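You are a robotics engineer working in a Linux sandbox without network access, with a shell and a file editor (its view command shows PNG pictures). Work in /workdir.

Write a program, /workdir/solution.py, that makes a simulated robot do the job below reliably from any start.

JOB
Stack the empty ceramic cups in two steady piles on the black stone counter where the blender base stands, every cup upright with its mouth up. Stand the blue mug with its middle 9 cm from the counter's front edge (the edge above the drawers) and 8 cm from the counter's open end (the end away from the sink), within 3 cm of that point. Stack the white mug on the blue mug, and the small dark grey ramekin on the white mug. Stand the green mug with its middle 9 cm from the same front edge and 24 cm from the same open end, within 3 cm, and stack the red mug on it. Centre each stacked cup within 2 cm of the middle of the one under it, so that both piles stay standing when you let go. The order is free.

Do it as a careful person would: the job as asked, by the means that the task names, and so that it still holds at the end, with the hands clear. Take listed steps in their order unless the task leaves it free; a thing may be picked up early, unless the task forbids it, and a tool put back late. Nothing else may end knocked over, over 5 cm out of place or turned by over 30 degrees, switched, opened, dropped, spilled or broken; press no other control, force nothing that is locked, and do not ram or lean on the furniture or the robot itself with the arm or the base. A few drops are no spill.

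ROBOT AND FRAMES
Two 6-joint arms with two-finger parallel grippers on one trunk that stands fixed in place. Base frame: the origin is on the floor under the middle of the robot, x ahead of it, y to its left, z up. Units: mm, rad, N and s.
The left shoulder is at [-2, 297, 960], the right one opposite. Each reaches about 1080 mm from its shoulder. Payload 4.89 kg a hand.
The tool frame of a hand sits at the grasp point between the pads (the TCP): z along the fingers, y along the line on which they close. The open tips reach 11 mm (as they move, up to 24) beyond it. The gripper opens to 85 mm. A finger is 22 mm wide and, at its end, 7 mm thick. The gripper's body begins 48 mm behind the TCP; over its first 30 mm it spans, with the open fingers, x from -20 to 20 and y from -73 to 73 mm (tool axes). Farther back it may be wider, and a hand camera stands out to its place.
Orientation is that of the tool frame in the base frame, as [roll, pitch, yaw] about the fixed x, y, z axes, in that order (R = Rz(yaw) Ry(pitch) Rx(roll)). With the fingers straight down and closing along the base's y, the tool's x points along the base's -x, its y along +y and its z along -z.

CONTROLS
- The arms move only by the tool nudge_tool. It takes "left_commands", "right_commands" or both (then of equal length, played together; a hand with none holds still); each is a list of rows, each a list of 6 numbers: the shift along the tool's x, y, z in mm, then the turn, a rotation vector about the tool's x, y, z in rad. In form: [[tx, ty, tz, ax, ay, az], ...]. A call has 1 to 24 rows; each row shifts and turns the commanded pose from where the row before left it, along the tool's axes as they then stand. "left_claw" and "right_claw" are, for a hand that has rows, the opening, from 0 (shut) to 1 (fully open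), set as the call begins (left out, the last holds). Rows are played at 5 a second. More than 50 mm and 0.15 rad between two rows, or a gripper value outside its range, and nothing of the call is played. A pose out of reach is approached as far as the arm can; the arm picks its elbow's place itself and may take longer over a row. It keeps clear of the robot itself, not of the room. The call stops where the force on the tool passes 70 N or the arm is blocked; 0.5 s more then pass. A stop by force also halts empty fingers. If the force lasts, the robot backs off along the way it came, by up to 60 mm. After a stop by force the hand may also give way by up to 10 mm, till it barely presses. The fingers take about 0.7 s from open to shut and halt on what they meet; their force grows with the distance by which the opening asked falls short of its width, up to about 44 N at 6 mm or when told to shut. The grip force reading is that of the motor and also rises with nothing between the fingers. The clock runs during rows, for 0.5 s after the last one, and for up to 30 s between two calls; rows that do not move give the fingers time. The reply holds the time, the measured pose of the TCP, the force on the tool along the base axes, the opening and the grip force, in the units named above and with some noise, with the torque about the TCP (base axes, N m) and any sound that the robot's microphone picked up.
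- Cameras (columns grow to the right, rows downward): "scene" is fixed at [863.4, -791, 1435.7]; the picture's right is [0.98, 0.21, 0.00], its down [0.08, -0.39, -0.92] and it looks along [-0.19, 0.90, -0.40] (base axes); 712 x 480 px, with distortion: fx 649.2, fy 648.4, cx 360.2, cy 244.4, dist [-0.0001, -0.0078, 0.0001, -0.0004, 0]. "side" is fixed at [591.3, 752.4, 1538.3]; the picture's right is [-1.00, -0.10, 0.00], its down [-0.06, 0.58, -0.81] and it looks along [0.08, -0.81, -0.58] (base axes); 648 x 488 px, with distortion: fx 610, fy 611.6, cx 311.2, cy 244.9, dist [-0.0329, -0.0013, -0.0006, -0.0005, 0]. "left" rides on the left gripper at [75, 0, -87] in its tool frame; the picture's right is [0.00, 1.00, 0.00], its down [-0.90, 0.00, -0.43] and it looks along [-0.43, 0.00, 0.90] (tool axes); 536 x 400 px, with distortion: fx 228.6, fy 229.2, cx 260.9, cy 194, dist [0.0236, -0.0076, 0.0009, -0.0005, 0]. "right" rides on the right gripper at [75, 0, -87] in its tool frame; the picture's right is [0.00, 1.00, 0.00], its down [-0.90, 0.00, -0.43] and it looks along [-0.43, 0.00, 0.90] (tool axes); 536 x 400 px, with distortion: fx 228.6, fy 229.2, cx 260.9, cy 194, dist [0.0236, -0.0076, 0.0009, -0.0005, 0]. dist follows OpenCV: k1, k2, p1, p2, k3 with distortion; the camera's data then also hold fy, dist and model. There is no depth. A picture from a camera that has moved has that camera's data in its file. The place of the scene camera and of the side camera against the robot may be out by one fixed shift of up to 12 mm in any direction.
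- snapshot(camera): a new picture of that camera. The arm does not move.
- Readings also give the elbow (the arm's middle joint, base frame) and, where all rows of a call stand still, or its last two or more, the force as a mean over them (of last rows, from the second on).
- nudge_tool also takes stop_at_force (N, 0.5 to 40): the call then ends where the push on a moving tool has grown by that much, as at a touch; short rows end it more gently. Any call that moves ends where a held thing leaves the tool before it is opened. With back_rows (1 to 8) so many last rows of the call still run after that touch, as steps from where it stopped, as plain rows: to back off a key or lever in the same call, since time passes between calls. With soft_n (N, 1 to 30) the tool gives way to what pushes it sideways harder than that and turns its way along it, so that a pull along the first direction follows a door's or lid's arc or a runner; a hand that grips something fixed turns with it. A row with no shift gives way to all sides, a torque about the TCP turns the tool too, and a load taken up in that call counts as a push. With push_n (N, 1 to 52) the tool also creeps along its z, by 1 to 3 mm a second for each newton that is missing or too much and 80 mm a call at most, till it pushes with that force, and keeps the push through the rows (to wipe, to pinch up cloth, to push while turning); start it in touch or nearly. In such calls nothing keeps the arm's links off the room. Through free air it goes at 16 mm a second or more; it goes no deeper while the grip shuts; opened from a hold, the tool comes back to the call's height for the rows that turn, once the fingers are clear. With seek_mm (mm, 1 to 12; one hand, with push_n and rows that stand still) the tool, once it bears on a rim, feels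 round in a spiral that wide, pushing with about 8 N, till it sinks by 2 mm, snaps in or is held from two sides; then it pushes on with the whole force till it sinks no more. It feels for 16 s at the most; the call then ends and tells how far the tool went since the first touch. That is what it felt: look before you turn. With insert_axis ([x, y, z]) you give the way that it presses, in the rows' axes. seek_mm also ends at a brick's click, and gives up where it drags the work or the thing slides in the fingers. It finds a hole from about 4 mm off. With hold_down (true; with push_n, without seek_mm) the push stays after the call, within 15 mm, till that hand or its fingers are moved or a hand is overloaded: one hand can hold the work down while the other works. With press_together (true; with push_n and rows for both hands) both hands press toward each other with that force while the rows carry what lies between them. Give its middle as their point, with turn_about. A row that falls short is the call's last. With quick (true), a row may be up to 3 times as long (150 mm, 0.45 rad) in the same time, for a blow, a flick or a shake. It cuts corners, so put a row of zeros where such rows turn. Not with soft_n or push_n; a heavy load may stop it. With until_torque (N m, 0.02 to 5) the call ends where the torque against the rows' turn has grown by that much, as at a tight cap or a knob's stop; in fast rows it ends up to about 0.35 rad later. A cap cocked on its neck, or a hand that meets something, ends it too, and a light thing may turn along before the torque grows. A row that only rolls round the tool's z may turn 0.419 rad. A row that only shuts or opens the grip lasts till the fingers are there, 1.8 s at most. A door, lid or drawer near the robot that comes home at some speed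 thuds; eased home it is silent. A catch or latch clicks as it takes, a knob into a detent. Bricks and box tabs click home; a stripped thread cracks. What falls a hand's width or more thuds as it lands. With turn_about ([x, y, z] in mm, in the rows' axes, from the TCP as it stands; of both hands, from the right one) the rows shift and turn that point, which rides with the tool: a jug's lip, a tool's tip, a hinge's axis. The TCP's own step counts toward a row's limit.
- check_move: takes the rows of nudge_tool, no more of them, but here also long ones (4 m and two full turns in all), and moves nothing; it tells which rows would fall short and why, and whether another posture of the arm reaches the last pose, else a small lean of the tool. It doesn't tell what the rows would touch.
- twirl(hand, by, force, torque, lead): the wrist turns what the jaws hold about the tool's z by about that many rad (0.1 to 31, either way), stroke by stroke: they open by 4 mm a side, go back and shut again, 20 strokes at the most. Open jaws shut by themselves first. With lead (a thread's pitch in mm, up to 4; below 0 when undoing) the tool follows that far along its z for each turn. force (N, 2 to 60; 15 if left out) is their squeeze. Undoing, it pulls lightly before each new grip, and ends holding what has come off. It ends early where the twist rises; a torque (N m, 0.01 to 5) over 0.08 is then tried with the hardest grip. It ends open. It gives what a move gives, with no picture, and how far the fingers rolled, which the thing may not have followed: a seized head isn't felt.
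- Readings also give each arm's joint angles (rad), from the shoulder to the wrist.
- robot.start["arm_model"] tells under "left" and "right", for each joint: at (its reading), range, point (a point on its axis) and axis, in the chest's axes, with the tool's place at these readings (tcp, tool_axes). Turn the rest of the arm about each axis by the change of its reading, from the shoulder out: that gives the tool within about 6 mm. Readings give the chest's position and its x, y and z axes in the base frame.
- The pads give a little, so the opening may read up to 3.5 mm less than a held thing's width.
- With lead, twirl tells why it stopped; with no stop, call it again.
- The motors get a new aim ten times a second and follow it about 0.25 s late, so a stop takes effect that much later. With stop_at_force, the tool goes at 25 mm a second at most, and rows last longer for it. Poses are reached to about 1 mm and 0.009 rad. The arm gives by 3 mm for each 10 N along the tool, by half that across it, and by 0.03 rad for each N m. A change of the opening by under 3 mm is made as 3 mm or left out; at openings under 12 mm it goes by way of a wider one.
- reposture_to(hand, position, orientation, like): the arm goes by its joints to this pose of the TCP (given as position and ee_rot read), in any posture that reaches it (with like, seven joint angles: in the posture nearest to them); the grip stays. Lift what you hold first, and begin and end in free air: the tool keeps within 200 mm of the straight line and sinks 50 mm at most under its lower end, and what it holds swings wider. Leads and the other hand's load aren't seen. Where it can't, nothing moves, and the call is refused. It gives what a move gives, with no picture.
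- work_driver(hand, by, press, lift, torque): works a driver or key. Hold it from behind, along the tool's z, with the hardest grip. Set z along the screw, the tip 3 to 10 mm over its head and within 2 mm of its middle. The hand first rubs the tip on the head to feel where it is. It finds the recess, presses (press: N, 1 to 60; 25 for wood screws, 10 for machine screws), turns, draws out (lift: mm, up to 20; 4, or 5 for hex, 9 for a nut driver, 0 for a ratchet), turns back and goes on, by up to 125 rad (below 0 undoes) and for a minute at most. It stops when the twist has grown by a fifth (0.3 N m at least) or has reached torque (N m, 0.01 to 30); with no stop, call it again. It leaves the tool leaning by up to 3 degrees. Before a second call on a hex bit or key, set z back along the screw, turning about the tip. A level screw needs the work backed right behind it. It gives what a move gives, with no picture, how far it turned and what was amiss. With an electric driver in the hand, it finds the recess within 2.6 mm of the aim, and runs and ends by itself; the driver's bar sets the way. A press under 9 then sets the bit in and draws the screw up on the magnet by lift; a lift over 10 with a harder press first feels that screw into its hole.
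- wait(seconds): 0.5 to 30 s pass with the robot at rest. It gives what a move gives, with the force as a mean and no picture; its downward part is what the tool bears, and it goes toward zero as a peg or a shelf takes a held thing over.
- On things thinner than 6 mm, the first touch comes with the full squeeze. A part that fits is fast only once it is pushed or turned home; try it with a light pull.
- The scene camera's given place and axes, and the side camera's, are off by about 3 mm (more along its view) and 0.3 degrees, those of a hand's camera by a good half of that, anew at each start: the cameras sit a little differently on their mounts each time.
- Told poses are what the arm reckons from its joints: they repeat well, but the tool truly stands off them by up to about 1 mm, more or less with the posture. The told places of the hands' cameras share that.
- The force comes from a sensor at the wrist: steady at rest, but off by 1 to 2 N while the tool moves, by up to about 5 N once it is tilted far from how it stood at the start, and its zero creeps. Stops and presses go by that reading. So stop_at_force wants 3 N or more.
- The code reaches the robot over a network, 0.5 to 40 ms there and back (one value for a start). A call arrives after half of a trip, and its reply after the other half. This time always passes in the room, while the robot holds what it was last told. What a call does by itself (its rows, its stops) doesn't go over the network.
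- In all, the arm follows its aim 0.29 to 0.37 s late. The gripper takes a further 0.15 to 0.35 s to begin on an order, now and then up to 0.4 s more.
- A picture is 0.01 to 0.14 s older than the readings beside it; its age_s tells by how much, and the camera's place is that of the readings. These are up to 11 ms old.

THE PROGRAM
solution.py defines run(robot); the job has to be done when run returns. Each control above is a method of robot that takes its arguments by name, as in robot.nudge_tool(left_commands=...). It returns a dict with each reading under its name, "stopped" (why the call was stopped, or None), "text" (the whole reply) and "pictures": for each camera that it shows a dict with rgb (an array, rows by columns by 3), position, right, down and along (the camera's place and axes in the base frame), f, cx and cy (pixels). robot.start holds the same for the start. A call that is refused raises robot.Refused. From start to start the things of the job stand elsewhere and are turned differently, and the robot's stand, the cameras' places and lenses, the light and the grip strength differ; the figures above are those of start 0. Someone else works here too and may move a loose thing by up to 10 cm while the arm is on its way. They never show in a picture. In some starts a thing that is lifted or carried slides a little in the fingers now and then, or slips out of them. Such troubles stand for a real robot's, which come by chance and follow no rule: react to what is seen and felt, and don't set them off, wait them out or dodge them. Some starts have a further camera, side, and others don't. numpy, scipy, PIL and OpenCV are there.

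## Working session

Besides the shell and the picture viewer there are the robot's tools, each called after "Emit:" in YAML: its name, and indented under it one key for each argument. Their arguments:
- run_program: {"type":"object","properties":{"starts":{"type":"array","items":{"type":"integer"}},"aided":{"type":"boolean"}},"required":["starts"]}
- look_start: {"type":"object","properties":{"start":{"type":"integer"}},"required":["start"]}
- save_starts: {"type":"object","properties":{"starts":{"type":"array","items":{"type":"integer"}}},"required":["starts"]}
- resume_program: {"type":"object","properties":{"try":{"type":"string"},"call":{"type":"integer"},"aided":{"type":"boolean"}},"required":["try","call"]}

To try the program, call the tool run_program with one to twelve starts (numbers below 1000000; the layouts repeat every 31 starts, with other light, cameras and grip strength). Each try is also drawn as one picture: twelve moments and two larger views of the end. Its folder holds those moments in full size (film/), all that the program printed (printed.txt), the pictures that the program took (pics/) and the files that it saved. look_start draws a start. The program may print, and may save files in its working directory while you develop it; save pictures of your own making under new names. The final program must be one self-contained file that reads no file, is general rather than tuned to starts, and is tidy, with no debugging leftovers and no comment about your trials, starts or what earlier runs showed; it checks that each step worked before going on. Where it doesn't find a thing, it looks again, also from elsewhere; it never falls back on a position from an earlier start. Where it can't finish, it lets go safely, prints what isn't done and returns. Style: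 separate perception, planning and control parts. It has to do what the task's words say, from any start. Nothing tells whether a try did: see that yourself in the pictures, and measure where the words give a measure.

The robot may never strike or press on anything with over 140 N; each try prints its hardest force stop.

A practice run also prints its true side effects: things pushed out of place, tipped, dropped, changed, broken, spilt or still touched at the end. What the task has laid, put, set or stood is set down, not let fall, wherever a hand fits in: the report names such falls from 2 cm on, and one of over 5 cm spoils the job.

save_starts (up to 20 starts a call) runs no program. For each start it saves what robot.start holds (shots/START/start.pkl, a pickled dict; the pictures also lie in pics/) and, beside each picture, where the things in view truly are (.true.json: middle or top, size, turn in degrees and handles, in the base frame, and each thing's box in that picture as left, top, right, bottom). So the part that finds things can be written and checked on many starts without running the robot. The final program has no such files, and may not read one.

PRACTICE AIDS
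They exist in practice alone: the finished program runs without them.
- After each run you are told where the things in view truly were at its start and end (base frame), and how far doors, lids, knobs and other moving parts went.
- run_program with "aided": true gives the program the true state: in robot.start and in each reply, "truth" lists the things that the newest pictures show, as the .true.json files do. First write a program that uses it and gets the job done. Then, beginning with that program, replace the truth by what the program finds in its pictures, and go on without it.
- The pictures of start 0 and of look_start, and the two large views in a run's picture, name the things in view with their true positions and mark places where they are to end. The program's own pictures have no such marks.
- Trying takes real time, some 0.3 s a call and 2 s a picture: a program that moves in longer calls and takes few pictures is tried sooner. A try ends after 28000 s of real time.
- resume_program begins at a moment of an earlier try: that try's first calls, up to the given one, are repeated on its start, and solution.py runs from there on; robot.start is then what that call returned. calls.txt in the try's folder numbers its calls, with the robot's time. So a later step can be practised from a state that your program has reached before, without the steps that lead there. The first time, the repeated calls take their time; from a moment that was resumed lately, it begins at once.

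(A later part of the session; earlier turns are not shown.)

```bash
cd /workdir && ls && cat build.sh && wc -l src/* && cat src/a_model.py src/b_see.py
```

```text
build.sh
calib.py
dev.py
final.py
lab.py
pics
r.txt
runs
shots
solution.py
src
start0
t1.py
t2.py
t3.py
t4.py
t5.py
t6.py
t7.py
t8.py
t9.py
tab.py
v
cd /workdir; cat src/a_model.py src/b_see.py src/c_plan.py src/d_control.py src/e_job.py > final.py
if [ "$1" = final ]; then cp final.py solution.py; else cat final.py src/x_dev.py > solution.py; fi
python -c "import ast;ast.parse(open('/workdir/solution.py').read())"
  206 src/a_model.py
  422 src/b_see.py
  396 src/c_plan.py
   83 src/d_control.py
  308 src/e_job.py
   49 src/x_dev.py
   59 src/x_test1.py
   14 src/x_test2.py
 1537 total
"""Stack four mugs and a ramekin in two piles on the kitchen counter.

The hands' cameras find the counter's corner and the cups. Each cup is pinched by its wall, carried low,
centred by sight over its place, lowered until it touches, let go and looked at again.

Parts: the model of the cups and the room, perception, planning, control, and the job itself.
Lengths are in mm and angles in rad; places are in the robot's base frame unless said otherwise.
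"""
from dataclasses import dataclass, field, replace
from functools import cached_property
from itertools import product

import cv2
import numpy as np
from scipy import sparse
from scipy.sparse.csgraph import dijkstra
from scipy.spatial.transform import Rotation

# ======================================================================================
# Model: the task, the cups and the room
# ======================================================================================

UP = np.array([0.0, 0.0, 1.0])
FINGERS_DOWN = np.diag([-1.0, 1.0, -1.0])
COUNTER_Z = 914.0

# The job, in the order of doing: a cup goes on a spot (from the open end, from the front edge) or on another cup.
SPOTS = {"blue": (80.0, 90.0), "green": (240.0, 90.0)}
STACKED_ON = {"white": "blue", "red": "green", "ramekin": "white"}
ORDER = ("blue", "white", "green", "red", "ramekin")

# Fixed furniture as boxes: spans along the front edge (from the open end), into the depth, and in height.
FURNITURE = (((0, 1500), (0, 640), (0, COUNTER_Z)),            # counter
             ((15, 1500), (320, 640), (1368, 2200)),           # wall cabinets
             ((-100, 1500), (605, 800), (0, 2200)),            # wall, backsplash and what hangs there
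             ((730, 1200), (40, 640), (0, 1330)))              # tap


@dataclass(frozen=True)
class Shape:
    """A round thing. Rings are rounded edges, each (radius, height, radius of the rounding)."""
    radius: float
    height: float
    rings: tuple                    # its outside, from the foot up to the lip
    mouth: tuple                    # the inner edge of the lip
    pinch_depth: float = 0.0        # how far the finger tips go below the rim


MUG = Shape(40.0, 92.0, ((37.0, 3.6, 0.4), (38.3, 90.65, 1.6)), (35.9, 91.3, 0.0), pinch_depth=34.0)
RAMEKIN = Shape(43.0, 35.0, ((40.0, 0.2, 0.2), (40.8, 33.4, 2.2)), (40.2, 35.0, 0.0), pinch_depth=22.0)
BLENDER = Shape(88.0, 162.0, ((81.0, 3.5, 8.0), (73.4, 130.0, 0.0), (57.3, 160.4, 0.0)), (51.2, 161.7, 0.0))
SHAPES = {"blender": BLENDER, "white": MUG, "blue": MUG, "green": MUG, "red": MUG, "ramekin": RAMEKIN}
HUES = {"blue": (-1, 0, 1), "green": (-0.5, 1, -0.5), "red": (1, -0.5, -0.5)}

# The middle line of a mug's handle: distance from the mug's axis, and height.
HANDLE = np.array([(46, 77), (56, 77), (65, 73), (70, 63), (71, 49), (70, 35), (65, 25), (56, 21), (46, 21)], float)
HANDLE_REACH = 77.0

# Discs that enclose the blender base and its dial, wherever that points: radius, and span of height.
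BLENDER_DISCS = ((88, 0, 50), (102, 39, 87), (78, 87, 145), (59, 145, 163))


def unit(v):
    return v / np.maximum(np.linalg.norm(v, axis=-1, keepdims=True), 1e-9)


def wrap(angle):
    return (angle + np.pi) % (2 * np.pi) - np.pi


def level(angle):
    """Horizontal unit vectors at the given angles."""
    return np.stack([np.cos(angle), np.sin(angle), np.zeros_like(angle)], axis=-1)


def bearing(v):
    return np.arctan2(v[..., 1], v[..., 0])


def apart(a, b):
    """Horizontal distance."""
    return np.linalg.norm(a[..., :2] - b[..., :2], axis=-1)


def swing(a, b):
    """The least rotation that takes one unit vector to another."""
    return Rotation.from_rotvec(unit(np.cross(a, b)) * np.arccos(np.clip(a @ b, -1, 1))).as_matrix()


def spokes(axis, count):
    """Unit vectors all round an axis, or round each of many axes."""
    first = unit(np.cross(axis, [0.6, 0.8, 0.001]))[..., None, :]
    angles = np.linspace(0, 2 * np.pi, count, endpoint=False)[:, None]
    return np.cos(angles) * first + np.sin(angles) * np.cross(axis[..., None, :], first)


def lattice(*ranges):
    """All combinations of the values in the ranges, one a row."""
    return np.stack(np.meshgrid(*ranges, indexing="ij"), axis=-1).reshape(-1, len(ranges))


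@dataclass
class Cup:
    """Where a cup is. The blender base, being round and open at the top, is described the same way."""
    name: str
    foot: np.ndarray                    # middle of its underside
    axis: np.ndarray = field(default_factory=UP.copy)
    handles: np.ndarray = None          # the directions in which its handle may point

    def __post_init__(self):
        if self.handles is None:
            self.handles = spokes(self.axis, 48 if self.shape is MUG else 0)

    @property
    def shape(self):
        return SHAPES[self.name]

    @property
    def rim(self):
        return self.foot + self.axis * self.shape.height

    @property
    def lean(self):
        return np.arccos(np.clip(self.axis[2], -1, 1))

    @property
    def handle(self):
        """The direction of the handle, or None where there is none or it is not known well."""
        total = self.handles.sum(axis=0)
        return unit(total) if np.linalg.norm(total) > 0.9 * len(self.handles) else None

    def carried(self, turn, shift):
        """The cup after a rigid motion."""
        return Cup(self.name, turn @ self.foot + shift, turn @ self.axis, self.handles @ turn.T)

    def stood(self, foot, axis=UP):
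        """The cup at another place, turned no more than the new axis needs."""
        turn = swing(self.axis, axis)
        return self.carried(turn, foot - turn @ self.foot)

    def rests_on(self, other):
        return self.name != other.name and np.linalg.norm(self.foot - other.rim) < 30


def rotation(pose):
    """The tool's axes at a pose: the TCP's place, then the tool's heading, its tilt from straight down
    towards that heading, and its sideways lean."""
    pose = np.asarray(pose)
    angles = (pose[..., 3:] * [1, -1, 1]).reshape(-1, 3)
    return (Rotation.from_euler("ZYX", angles).as_matrix() @ FINGERS_DOWN).reshape(pose.shape[:-1] + (3, 3))


def make_pose(position, turn):
    return np.r_[position, Rotation.from_matrix(turn @ FINGERS_DOWN).as_euler("ZYX") * [1, -1, 1]]


def raised(pose, by):
    return pose + np.r_[0, 0, by, 0, 0, 0]


def to_tool(cup, pose):
    turn = rotation(pose).T
    return cup.carried(turn, -turn @ pose[:3])


def from_tool(cup, pose):
    return cup.carried(rotation(pose), pose[:3])


@dataclass
class Counter:
    corner: np.ndarray      # where the front edge meets the open end
    along: np.ndarray       # along the front edge, towards the sink

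    @property
    def axes(self):
        return np.array([self.along, np.cross(UP, self.along), UP])

    def point(self, along, depth, z=COUNTER_Z):
        return np.stack(np.broadcast_arrays(along, depth, z - COUNTER_Z), axis=-1) @ self.axes + self.corner

    def local(self, points):
        """Distance from the open end, distance from the front edge, and height over the floor."""
        return (points - self.corner) @ self.axes.T + UP * COUNTER_Z


@dataclass
class World:
    counter: Counter
    cups: dict = field(default_factory=dict)            # those that stand at a known place, by name
    last_seen: dict = field(default_factory=dict)       # where those were that have gone from their place

    @property
    def missing(self):
        return [name for name in SHAPES if name not in self.cups]

    def others(self, name):
        return [cup for cup in self.cups.values() if cup.name != name]

    def on_top_of(self, name):
        return next((cup.name for cup in self.cups.values() if cup.rests_on(self.cups[name])), None)

    def lose(self, name):
        self.last_seen[name] = self.cups.pop(name).foot


# ======================================================================================
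# Perception: the counter, the cups and the blender base in the hands' pictures
# ======================================================================================

SURE = 0.22             # evidence that finds a thing where none was expected
SHARP_RANGE = 500.0     # up to which a hand's camera shows a cup well

# How far a fit may go from its trial place: sideways, in height, and in lean.
STANDING = (10.0, 1.5, 0.003)
STACKED = (10.0, 3.0, 0.1)
HELD = (10.0, 10.0, 0.2)


def ramp(value, low, high):
    return np.clip((value - low) / (high - low), 0, 1)


def gripper_parts(gap):
    """Convex parts of the gripper, as corner points in the tool frame."""
    half, tip = gap / 2, 24 - 13 * (gap / 85) ** 2
    parts = [[(x, y, z) for x in (-21, 21) for y in (-45, 45) for z in (-47, -80)]]
    for side in (-1, 1):
        pad = [(11.5, half + y, tip - z) for y in (-1.5, 8.5) for z in (0, 40)]
        link = [(14, half - 1.5, tip - 35), (14, half + 14, tip - 35), (14, half - 1.5, tip - 75),
                (20, half + 12, tip - 41), (20, half + 20, tip - 41), (20, 56 + half * 0.45, -66), (20, 5, -75)]
        parts += [[(s * x, side * y, z) for x, y, z in part for s in (-1, 1)] for part in (pad, link)]
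    return [np.array(part, float) for part in parts]


def convex_parts(cup):
    """Points whose hulls enclose a thing's body and then its handle."""
    parts = [np.vstack([cup.foot + (r + rounding) * spokes(cup.axis, 32) + (h + side * rounding / 2) * cup.axis
                        for r, h, rounding in cup.shape.rings for side in (-1, 1)])]
    if cup.handle is not None:
        corners = lattice((38, HANDLE_REACH), (-9, 9), (15, 83))
        parts.append(cup.foot + corners @ [cup.handle, np.cross(cup.axis, cup.handle), cup.axis])
    return parts


class View:
    """A picture from a hand's camera, with the hand's pose and opening when it was taken."""

    def __init__(self, picture, pose, gap):
        self.pose = pose
        self.eye = np.array(picture["position"], float)
        self.axes = unit(np.array([picture[key] for key in ("right", "down", "along")], float))
        self.focal = np.array([picture["f"], picture.get("fy", picture["f"])])
        self.centre = np.array([picture["cx"], picture["cy"]])
        self.distortion = np.array(picture.get("dist", np.zeros(5)), float)
        self.image = cv2.GaussianBlur(picture["rgb"].astype(np.float32), (0, 0), 0.7)
        self.frame = np.pad(np.ones(np.subtract(self.image.shape[:2], 6), np.uint8), 3)
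        self.clear = self.frame.copy()
        for part in gripper_parts(gap):
            self.blank(self.clear, part @ rotation(pose).T + pose[:3])

    def project(self, points):
        local = (points - self.eye) @ self.axes.T
        depth = np.maximum(local[..., 2], 0.3 * np.hypot(local[..., 0], local[..., 1]) + 1e-6)
        x, y = local[..., 0] / depth, local[..., 1] / depth
        k1, k2, p1, p2, k3 = self.distortion
        r2 = np.minimum(x * x + y * y, 2.5)
        radial = 1 + r2 * (k1 + r2 * (k2 + r2 * k3))
        bent = [x * radial + 2 * p1 * x * y + p2 * (r2 + 2 * x * x),
                y * radial + 2 * p2 * x * y + p1 * (r2 + 2 * y * y)]
        return np.stack(bent, axis=-1) * self.focal + self.centre

    def plane_points(self, z, spacing):
        """Points of a level plane that lie about `spacing` pixels apart in the picture."""
        rows, columns = self.clear.shape
        pixels = lattice(np.arange(0, columns, spacing), np.arange(0, rows, spacing))
        rays = np.c_[(pixels - self.centre) / self.focal, np.ones(len(pixels))] @ self.axes
        rays = rays[rays[:, 2] < -0.1]
        return self.eye + rays * (z - self.eye[2]) / rays[:, 2:]

    def blank(self, mask, points):
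        """Take a convex body, with a small margin, out of a mask."""
        hull = cv2.convexHull(np.round(self.project(points)).astype(np.int32))
        cv2.fillConvexPoly(mask, hull, 0)
        cv2.polylines(mask, [hull], True, 0, 5)

    def unhidden(self, cup, others):
        """Mask of the pixels in which no other thing is in front of the cup."""
        mask = self.frame.copy()
        distance = np.linalg.norm(cup.rim - self.eye)
        for other in others:
            if np.linalg.norm(other.rim - self.eye) < distance:
                for part in convex_parts(other):
                    self.blank(mask, part)
        return mask

    def sees(self, mask, points):
        """Which points fall in the mask and are not hidden by the gripper."""
        pixels = self.project(points)
        before_gripper = (points - self.pose[:3]) @ rotation(self.pose)[:, 0] > 22
        return (self.nearest(mask, pixels) > 0) & (before_gripper | (self.nearest(self.clear, pixels) > 0))

    @staticmethod
    def nearest(layer, pixels):
        columns = np.clip(np.round(pixels[..., 0]).astype(int), 0, layer.shape[1] - 1)
        rows = np.clip(np.round(pixels[..., 1]).astype(int), 0, layer.shape[0] - 1)
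        return layer[rows, columns]

    def colours(self, pixels):
        return cv2.remap(self.image, pixels.astype(np.float32), None, cv2.INTER_LINEAR, borderMode=cv2.BORDER_REPLICATE)

    def image_normals(self, points, normals):
        """For points of an outline: pixels, outward directions in the picture, and pixels per mm outward."""
        pixels = self.project(points)
        tangent = unit(self.project(points + unit(np.cross(normals, points - self.eye))) - pixels)
        direction = np.stack([tangent[..., 1], -tangent[..., 0]], axis=-1)
        scale = np.sum(direction * (self.project(points + normals) - pixels), axis=-1)
        return pixels, direction * np.sign(scale)[..., None], np.maximum(np.abs(scale), 1e-3)

    @cached_property
    def edge_field(self):
        """Edge direction at each pixel as a doubled-angle vector, near unit length at a clear edge."""
        dx, dy = (cv2.Scharr(self.image, -1, *order, scale=1 / 32) for order in ((1, 0), (0, 1)))
        noise = 0.6 + 0.025 * cv2.GaussianBlur(self.image.max(axis=2), (0, 0), 2)
        energy = np.mean(dx * dx + dy * dy, axis=2) + noise ** 2
        doubled = np.dstack([np.mean(dx * dx - dy * dy, axis=2), np.mean(2 * dx * dy, axis=2)])
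        return cv2.GaussianBlur(doubled / energy[..., None], (0, 0), 1.2)

    def edge_alignment(self, pixels, directions):
        """How well the picture's edges run square to the directions, from -1 to 1."""
        x, y = directions[..., 0], directions[..., 1]
        return np.sum(np.stack([x * x - y * y, 2 * x * y], axis=-1) * self.nearest(self.edge_field, pixels), axis=-1)
< truncated lines 369-395 >
...margin):
    """For each trial (x, y, direction of the front edge): how clearly both edges part dark stone from wood."""
    corners = np.c_[trials[:, :2], np.full(len(trials), COUNTER_Z)][:, None]
    along, inward = level(trials[:, 2:]), level(trials[:, 2:] + np.pi / 2)
    run = np.linspace(20, 360, 18)[:, None]
    edges = []
    for way, normal in ((along, inward), (inward, along)):
        total, count = 0.0, 2.0
        for view in views:
            inside, outside = (view.project(corners + run * way + side * margin * normal) for side in (1, -1))
            seen = view.nearest(view.clear, inside) & view.nearest(view.clear, outside)
            step = view.nearest(view.warmth, outside) - view.nearest(view.warmth, inside)
            total, count = total + np.sum(seen * np.tanh(1.5 * step), axis=1), count + seen.sum(axis=1)
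        edges.append(total / count)
    return np.sqrt(np.prod(np.maximum(edges, 0), axis=0))


def find_counter(views, near=None):
    """The counter's corner between its front edge and its open end, or None."""
    if near is None:
        trials = lattice(np.arange(100, 700, 24), np.arange(-400, 400, 24), np.radians(np.arange(-130, 40, 6)))
        best = trials[np.argmax(corner_contrast(views, trials, 24))]
    else:
        best = np.r_[near.corner[:2], bearing(near.along)]
    for margin in (18, 9, 4):
        trials = best + lattice(*[np.arange(-6, 7)] * 3) * margin * [1 / 3, 1 / 3, 1 / 900]
        contrast = corner_contrast(views, trials, margin)
        best = trials[contrast > contrast.max() - 0.02].mean(axis=0)
    if corner_contrast(views, best[None], 16)[0] < 0.4:
        return None
    return Counter(np.r_[best[:2], COUNTER_Z], level(best[2]))


def outline(shape, feet, axes, eye, count):
    """Points on the edges that a round thing shows to an eye, for many places of it at once.

    Returns the points, the surface normals there, whether each is on the outline at all, and whether on the mouth."""
    height = np.sum((eye - feet) * axes, axis=1, keepdims=True)
    offset = eye - feet - height * axes
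    distance = np.linalg.norm(offset, axis=1, keepdims=True) + 1e-6
    angle = (np.arange(count) + 0.5) * 2 * np.pi / count * np.ones_like(height)
    pieces = []
    for (r, h, rounding), outward, end in ((shape.rings[0], 1, -1), (shape.rings[-1], 1, 1), (shape.mouth, -1, 0)):
        out, up = distance * np.cos(angle) - r, (height - h) * np.ones_like(angle)
        scale = outward * np.sign(up) / np.hypot(out, up)
        normal_out, normal_up = up * scale, -out * scale
        valid = normal_up * end > 0 if end else up > 6
        pieces.append((angle, r + rounding * normal_out, h + rounding * normal_up, normal_out, normal_up, valid))
    for (r0, h0, rounding0), (r1, h1, rounding1) in zip(shape.rings, shape.rings[1:]):
        r0, r1 = r0 + rounding0, r1 + rounding1
        normal_out, normal_up = unit(np.array([h1 - h0, r0 - r1]))
        cosine = (r0 + normal_up / normal_out * (h0 - height)) / distance
        share = np.linspace(0.1, 0.9, max(2, int(count * (h1 - h0) / shape.radius / 8))) * np.ones_like(height)
        for side in (-1, 1):
            pieces.append(np.broadcast_arrays(side * np.arccos(np.clip(cosine, -1, 1)), r0 + share * (r1 - r0),
                                              h0 + share * (h1 - h0), normal_out, normal_up, np.abs(cosine) < 1))
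    angle, r, h, normal_out, normal_up, valid = (np.hstack(column)[..., None] for column in zip(*pieces))
    inner = np.arange(angle.shape[1]) // count == 2
    first, axes = (offset / distance)[:, None], axes[:, None]
    radial = np.cos(angle) * first + np.sin(angle) * np.cross(axes, first)
    return feet[:, None] + r * radial + h * axes, normal_out * radial + normal_up * axes, valid[..., 0], inner


def share_in_view(view, cup, others):
    points, _, valid, _ = outline(cup.shape, cup.foot[None], cup.axis[None], view.eye, 48)
    return view.sees(view.unhidden(cup, others), points[valid]).sum() / max(1, valid.sum())


def glaze_share(view, mask, name, feet, axes):
    """For each place of a thing: how much of its outer wall, as far as that is seen, has its colour."""
    shape, radial = SHAPES[name], spokes(axes, 16)
    total, count = 0.07, 0.1
    for height in np.array([0.25, 0.5, 0.8]) * shape.height:
        points = feet[:, None] + shape.rings[-1][0] * radial + height * axes[:, None]
        facing = np.sum(unit(view.eye - points) * radial, axis=2)
        weight = np.maximum(facing - 0.1, 0) * view.sees(mask, points)
        total = total + np.sum(weight * view.nearest(view.tints[name], view.project(points)), axis=1)
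        count = count + weight.sum(axis=1)
    return total / count


def edge_share(view, mask, name, feet, axes):
    """For each place of a thing: how well its outline follows the picture's edges, give or take two pixels."""
    points, normals, valid, _ = outline(SHAPES[name], feet, axes, view.eye, 24)
    pixels, directions, _ = view.image_normals(points, normals)
    seen = valid & view.sees(mask, points)
    return np.sum(seen * view.edge_alignment(pixels, directions), axis=1) / (valid.sum(axis=1) + 1)


def edge_offsets(view, pixels, directions, reach, inner, hue):
    """How far outward from each pixel the likeliest edge lies, and how clear it is (0 to 1).

    From the lip into the mouth (`inner`), the glaze's hue has to fade."""
    steps = np.arange(-reach - 1, reach + 1.01, 0.5)
    line = pixels[:, None] + steps[:, None] * directions[:, None]
    sideways = directions[:, None, ::-1] * [1, -1]
    profile = np.mean([view.colours(line + shift * sideways) for shift in (-2, -1, 0, 1, 2)], axis=0)
    slope = np.linalg.norm(profile[:, 2:] - profile[:, :-2], axis=2)
    clarity = slope / (slope + 1.5 + 0.06 * profile[:, 1:-1].max(axis=2))
    glaze = np.log(profile + 6) @ hue
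    clarity[inner[:, None] & (glaze[:, 2:] > glaze[:, :-2])] = 0
    before, at, after = slope[:, :-2], slope[:, 1:-1], slope[:, 2:]
    merit = ((at >= before) & (at > after)) * clarity[:, 1:-1] ** 2 * np.exp(-0.5 * (steps[2:-2] / reach) ** 2)
    best = np.arange(len(pixels)), merit.argmax(axis=1)
    fine = 0.25 * (after[best] - before[best]) / np.maximum(2 * at[best] - before[best] - after[best], 1e-6)
    return steps[2:-2][best[1]] + np.clip(fine, -0.25, 0.25), clarity[:, 1:-1][best] * (merit[best] > 0)


@dataclass
class Fit:
    """A thing as fitted to one picture."""
    cup: Cup
    on_edges: float = 0.0       # share of its visible outline that lies on an edge
    in_view: float = 0.0        # share of its outline that is visible
    glaze: float = 0.0          # share of its visible surface that has the right colour

    @property
    def evidence(self):
        return max(0.0, self.on_edges - 0.25) * self.in_view * ramp(self.glaze, 0.3, 0.8)

    @property
    def confirms(self):
        """Whether it is good enough for a thing that was expected there."""
        return self.on_edges > (0.58 if self.cup.shape is MUG else 0.48) and self.in_view > 0.2 and self.glaze > 0.5


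def refine(view, mask, cup, slack):
    """Fit a thing's outline to the picture's edges, by robust least squares."""
    start, hue = cup, HUES.get(cup.name, (1, 1, 1))
    stiffness = 1 / np.array(slack)[[0, 0, 1, 2, 2, 2]] ** 2
    for reach in (5, 4, 3, 2.5, 2, 2, 2):
        (points,), (normals,), (valid,), inner = outline(cup.shape, cup.foot[None], cup.axis[None], view.eye, 90)
        pixels, directions, scale = view.image_normals(points, normals)
        seen = valid & view.sees(mask, points)
        if seen.sum() < 25:
            return Fit(cup)
        points, normals, pixels, directions, scale = (a[seen] for a in (points, normals, pixels, directions, scale))
        offsets, clarity = edge_offsets(view, pixels, directions, reach, inner[seen], hue)
        jacobian = np.c_[normals, np.cross(points - cup.foot, normals)] * scale[:, None]
        drift = np.r_[cup.foot - start.foot, np.cross(start.axis, cup.axis)]
        step = np.zeros(6)
        for width in (reach, reach / 2, reach / 4):
            weight = clarity ** 2 / (1 + ((offsets - jacobian @ step) / width) ** 2) ** 2
            step = np.linalg.solve(jacobian.T @ (weight[:, None] * jacobian) + np.diag(stiffness),
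                                   jacobian.T @ (weight * offsets) - stiffness * drift)
        cup = cup.stood(cup.foot + step[:3], unit(cup.axis + np.cross(step[3:], cup.axis)))
    aligned = ramp(view.edge_alignment(pixels, directions), 0.1, 0.4)
    on_edge = (np.abs(offsets - jacobian @ step) < 1.2) * ramp(clarity, 0.2, 0.4) * aligned
    glaze = glaze_share(view, mask, cup.name, cup.foot[None], cup.axis[None])[0]
    return Fit(cup, on_edge.mean(), seen.sum() / valid.sum(), glaze)


def best_fit(view, others, like, feet, axes, slack, tries=6):
    """Of many trial places of a thing, refine the likeliest few, and then places close round the best."""
    def fitted(foot, axis):
        trial = like.stood(foot, unit(axis))
        return refine(view, view.unhidden(trial, others), trial, slack)

    mask = view.unhidden(like, others)
    glaze = glaze_share(view, mask, like.name, feet, axes)
    feet, axes, glaze = feet[glaze > 0.35], axes[glaze > 0.35], glaze[glaze > 0.35]
    best = Fit(like)
    if not len(feet):
        return best
    merit = glaze * edge_share(view, mask, like.name, feet, axes)
    ends = view.project(np.stack([feet, feet + like.shape.height * axes], axis=1))
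    for _ in range(tries):
        i = np.argmax(merit)
        best = max(best, fitted(feet[i], axes[i]), key=lambda fit: fit.evidence)
        merit[np.abs(ends - ends[i]).max(axis=(1, 2)) < 4] = -1
    for nudge in np.random.default_rng(0).normal(size=(tries, 5)) * 0.15 * np.array(slack)[[0, 0, 1, 2, 2]]:
        axis = best.cup.axis + np.r_[nudge[3:], 0]
        best = max(best, fitted(best.cup.rim + nudge[:3] - like.shape.height * axis, axis), key=lambda fit: fit.evidence)
    return best


def fit_anywhere(view, world, name, near=None):
    """Fit a thing that stands on the counter, anywhere in the picture or within a hand's breadth of a point."""
    shape, others = SHAPES[name], world.others(name)
    feet = view.plane_points(COUNTER_Z + shape.height, spacing=3) - UP * shape.height
    along, depth, _ = world.counter.local(feet).T
    possible = (along > 0) & (along < 700) & (depth > 0) & (depth < 600)
    if near is not None:
        possible &= apart(feet, near) < 140
    for other in others:
        if other.foot[2] < COUNTER_Z + 10:
            possible &= apart(feet, other.foot) > shape.radius + other.shape.radius - 15
    like = Cup(name, view.eye - UP * shape.height if near is None else near)
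    return best_fit(view, others, like, feet[possible], np.tile(UP, (possible.sum(), 1)), STANDING)


def fit_in_place(view, others, cup):
    """Fit a thing that is about where it is expected, and leans as expected."""
    span = np.arange(-10, 11, 2)
    feet = cup.foot + lattice(span, span, [0])
    slack = STANDING if cup.foot[2] < COUNTER_Z + 10 else STACKED[:2] + STANDING[2:]
    return best_fit(view, others, cup, feet, np.tile(cup.axis, (len(feet), 1)), slack, tries=3)


def fit_stacked(view, others, cup):
    """Fit a cup that stands on another, where it may have come to lean."""
    span, leans = np.arange(-6, 7, 3), np.arange(-7, 8) * 0.05
    trials = lattice(span, span, [0], leans, leans, [1])
    return best_fit(view, others, cup, cup.foot + trials[:, :3], unit(trials[:, 3:]), STACKED, tries=10)


def fit_held(view, others, held):
    """Fit the cup in the fingers, in which it may have slid down or swung. `held` is in the tool frame."""
    trials = lattice(np.arange(-4, 19, 2.5), (-3, 0, 3), np.arange(-3, 4) * 0.05, np.arange(-7, 8) * 0.045)
    cup, tool = from_tool(held, view.pose), rotation(view.pose)
    ahead = np.cross(tool[:, 1], cup.axis)
    turns = Rotation.from_rotvec(trials[:, 2:] @ [ahead, tool[:, 1]])
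    feet = view.pose[:3] + turns.apply(cup.foot - view.pose[:3] + trials[:, :2] @ [-cup.axis, ahead])
    slid = best_fit(view, others, cup, feet, turns.apply(cup.axis), HELD, tries=15)
    stayed = refine(view, view.frame, cup, HELD)
    return slid if slid.evidence > 1.08 * stayed.evidence else stayed


def handle_votes(view, others, cup, directions):
    """For each direction of a mug's handle, how far the picture speaks for it (above 0) or against it."""
    points = cup.foot + HANDLE[:, :1] * directions[:, None] + HANDLE[:, 1:] * cup.axis
    beside = view.unhidden(cup, others)
    for body in [cup] + (others if cup.name == "white" else []):
        view.blank(beside, convex_parts(body)[0])
    tint = view.nearest(cv2.dilate(view.tints[cup.name], np.ones((3, 3))), view.project(points))
    return np.sum(view.sees(beside, points) * (2 * tint - 1), axis=1)


def with_handle_seen(view, others, cup):
    """The mug with those directions of its handle left that the picture allows."""
    if cup.shape is not MUG:
        return cup
    any_way = spokes(cup.axis, 48)
    known, fresh = np.split(handle_votes(view, others, cup, np.vstack([cup.handles, any_way])), [len(cup.handles)])
    directions, votes = (cup.handles, known) if known.max() > fresh.max() - 4 else (any_way, fresh)
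    return replace(cup, handles=directions[votes > votes.max() - 2])


def follow_up(view, world, name, wanted):
    """Bring one known thing up to date with a picture: it is still there, has been moved, or is gone.

    Its place is measured anew where it is the one `wanted`. Returns whether the picture shows it."""
    cup, others = world.cups[name], world.others(name)
    exposure = share_in_view(view, cup, others) * (np.linalg.norm(cup.rim - view.eye) < SHARP_RANGE)
    if exposure < 0.2:
        return False
    stacked = cup.foot[2] > COUNTER_Z + 10
    fit = fit_stacked(view, others, cup) if stacked and wanted else fit_in_place(view, others, cup)
    if not fit.confirms:
        moved = fit_anywhere(view, world, name, near=cup.foot * [1, 1, 0] + UP * COUNTER_Z)
        if moved.evidence < max(SURE, 2 * fit.evidence):
            if exposure > 0.75 and fit.evidence < 0.15 and cup.shape is not BLENDER:
                world.lose(name)
            return False
        world.cups[name] = with_handle_seen(view, others, moved.cup)
    elif fit.evidence > SURE:
        seen = with_handle_seen(view, others, fit.cup)
        world.cups[name] = seen if wanted or apart(seen.foot, cup.foot) > 7 else replace(cup, handles=seen.handles)
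    return True


def discover(view, world):
    """Add those of the missing things that a picture shows well. The blender's top must not pass for the ramekin."""
    for name in world.missing:
        if name != "ramekin" or "blender" in world.cups:
            fit = fit_anywhere(view, world, name)
            if fit.evidence > SURE and np.linalg.norm(fit.cup.rim - view.eye) < SHARP_RANGE + 100:
                world.cups[name] = with_handle_seen(view, world.others(name), fit.cup)
```

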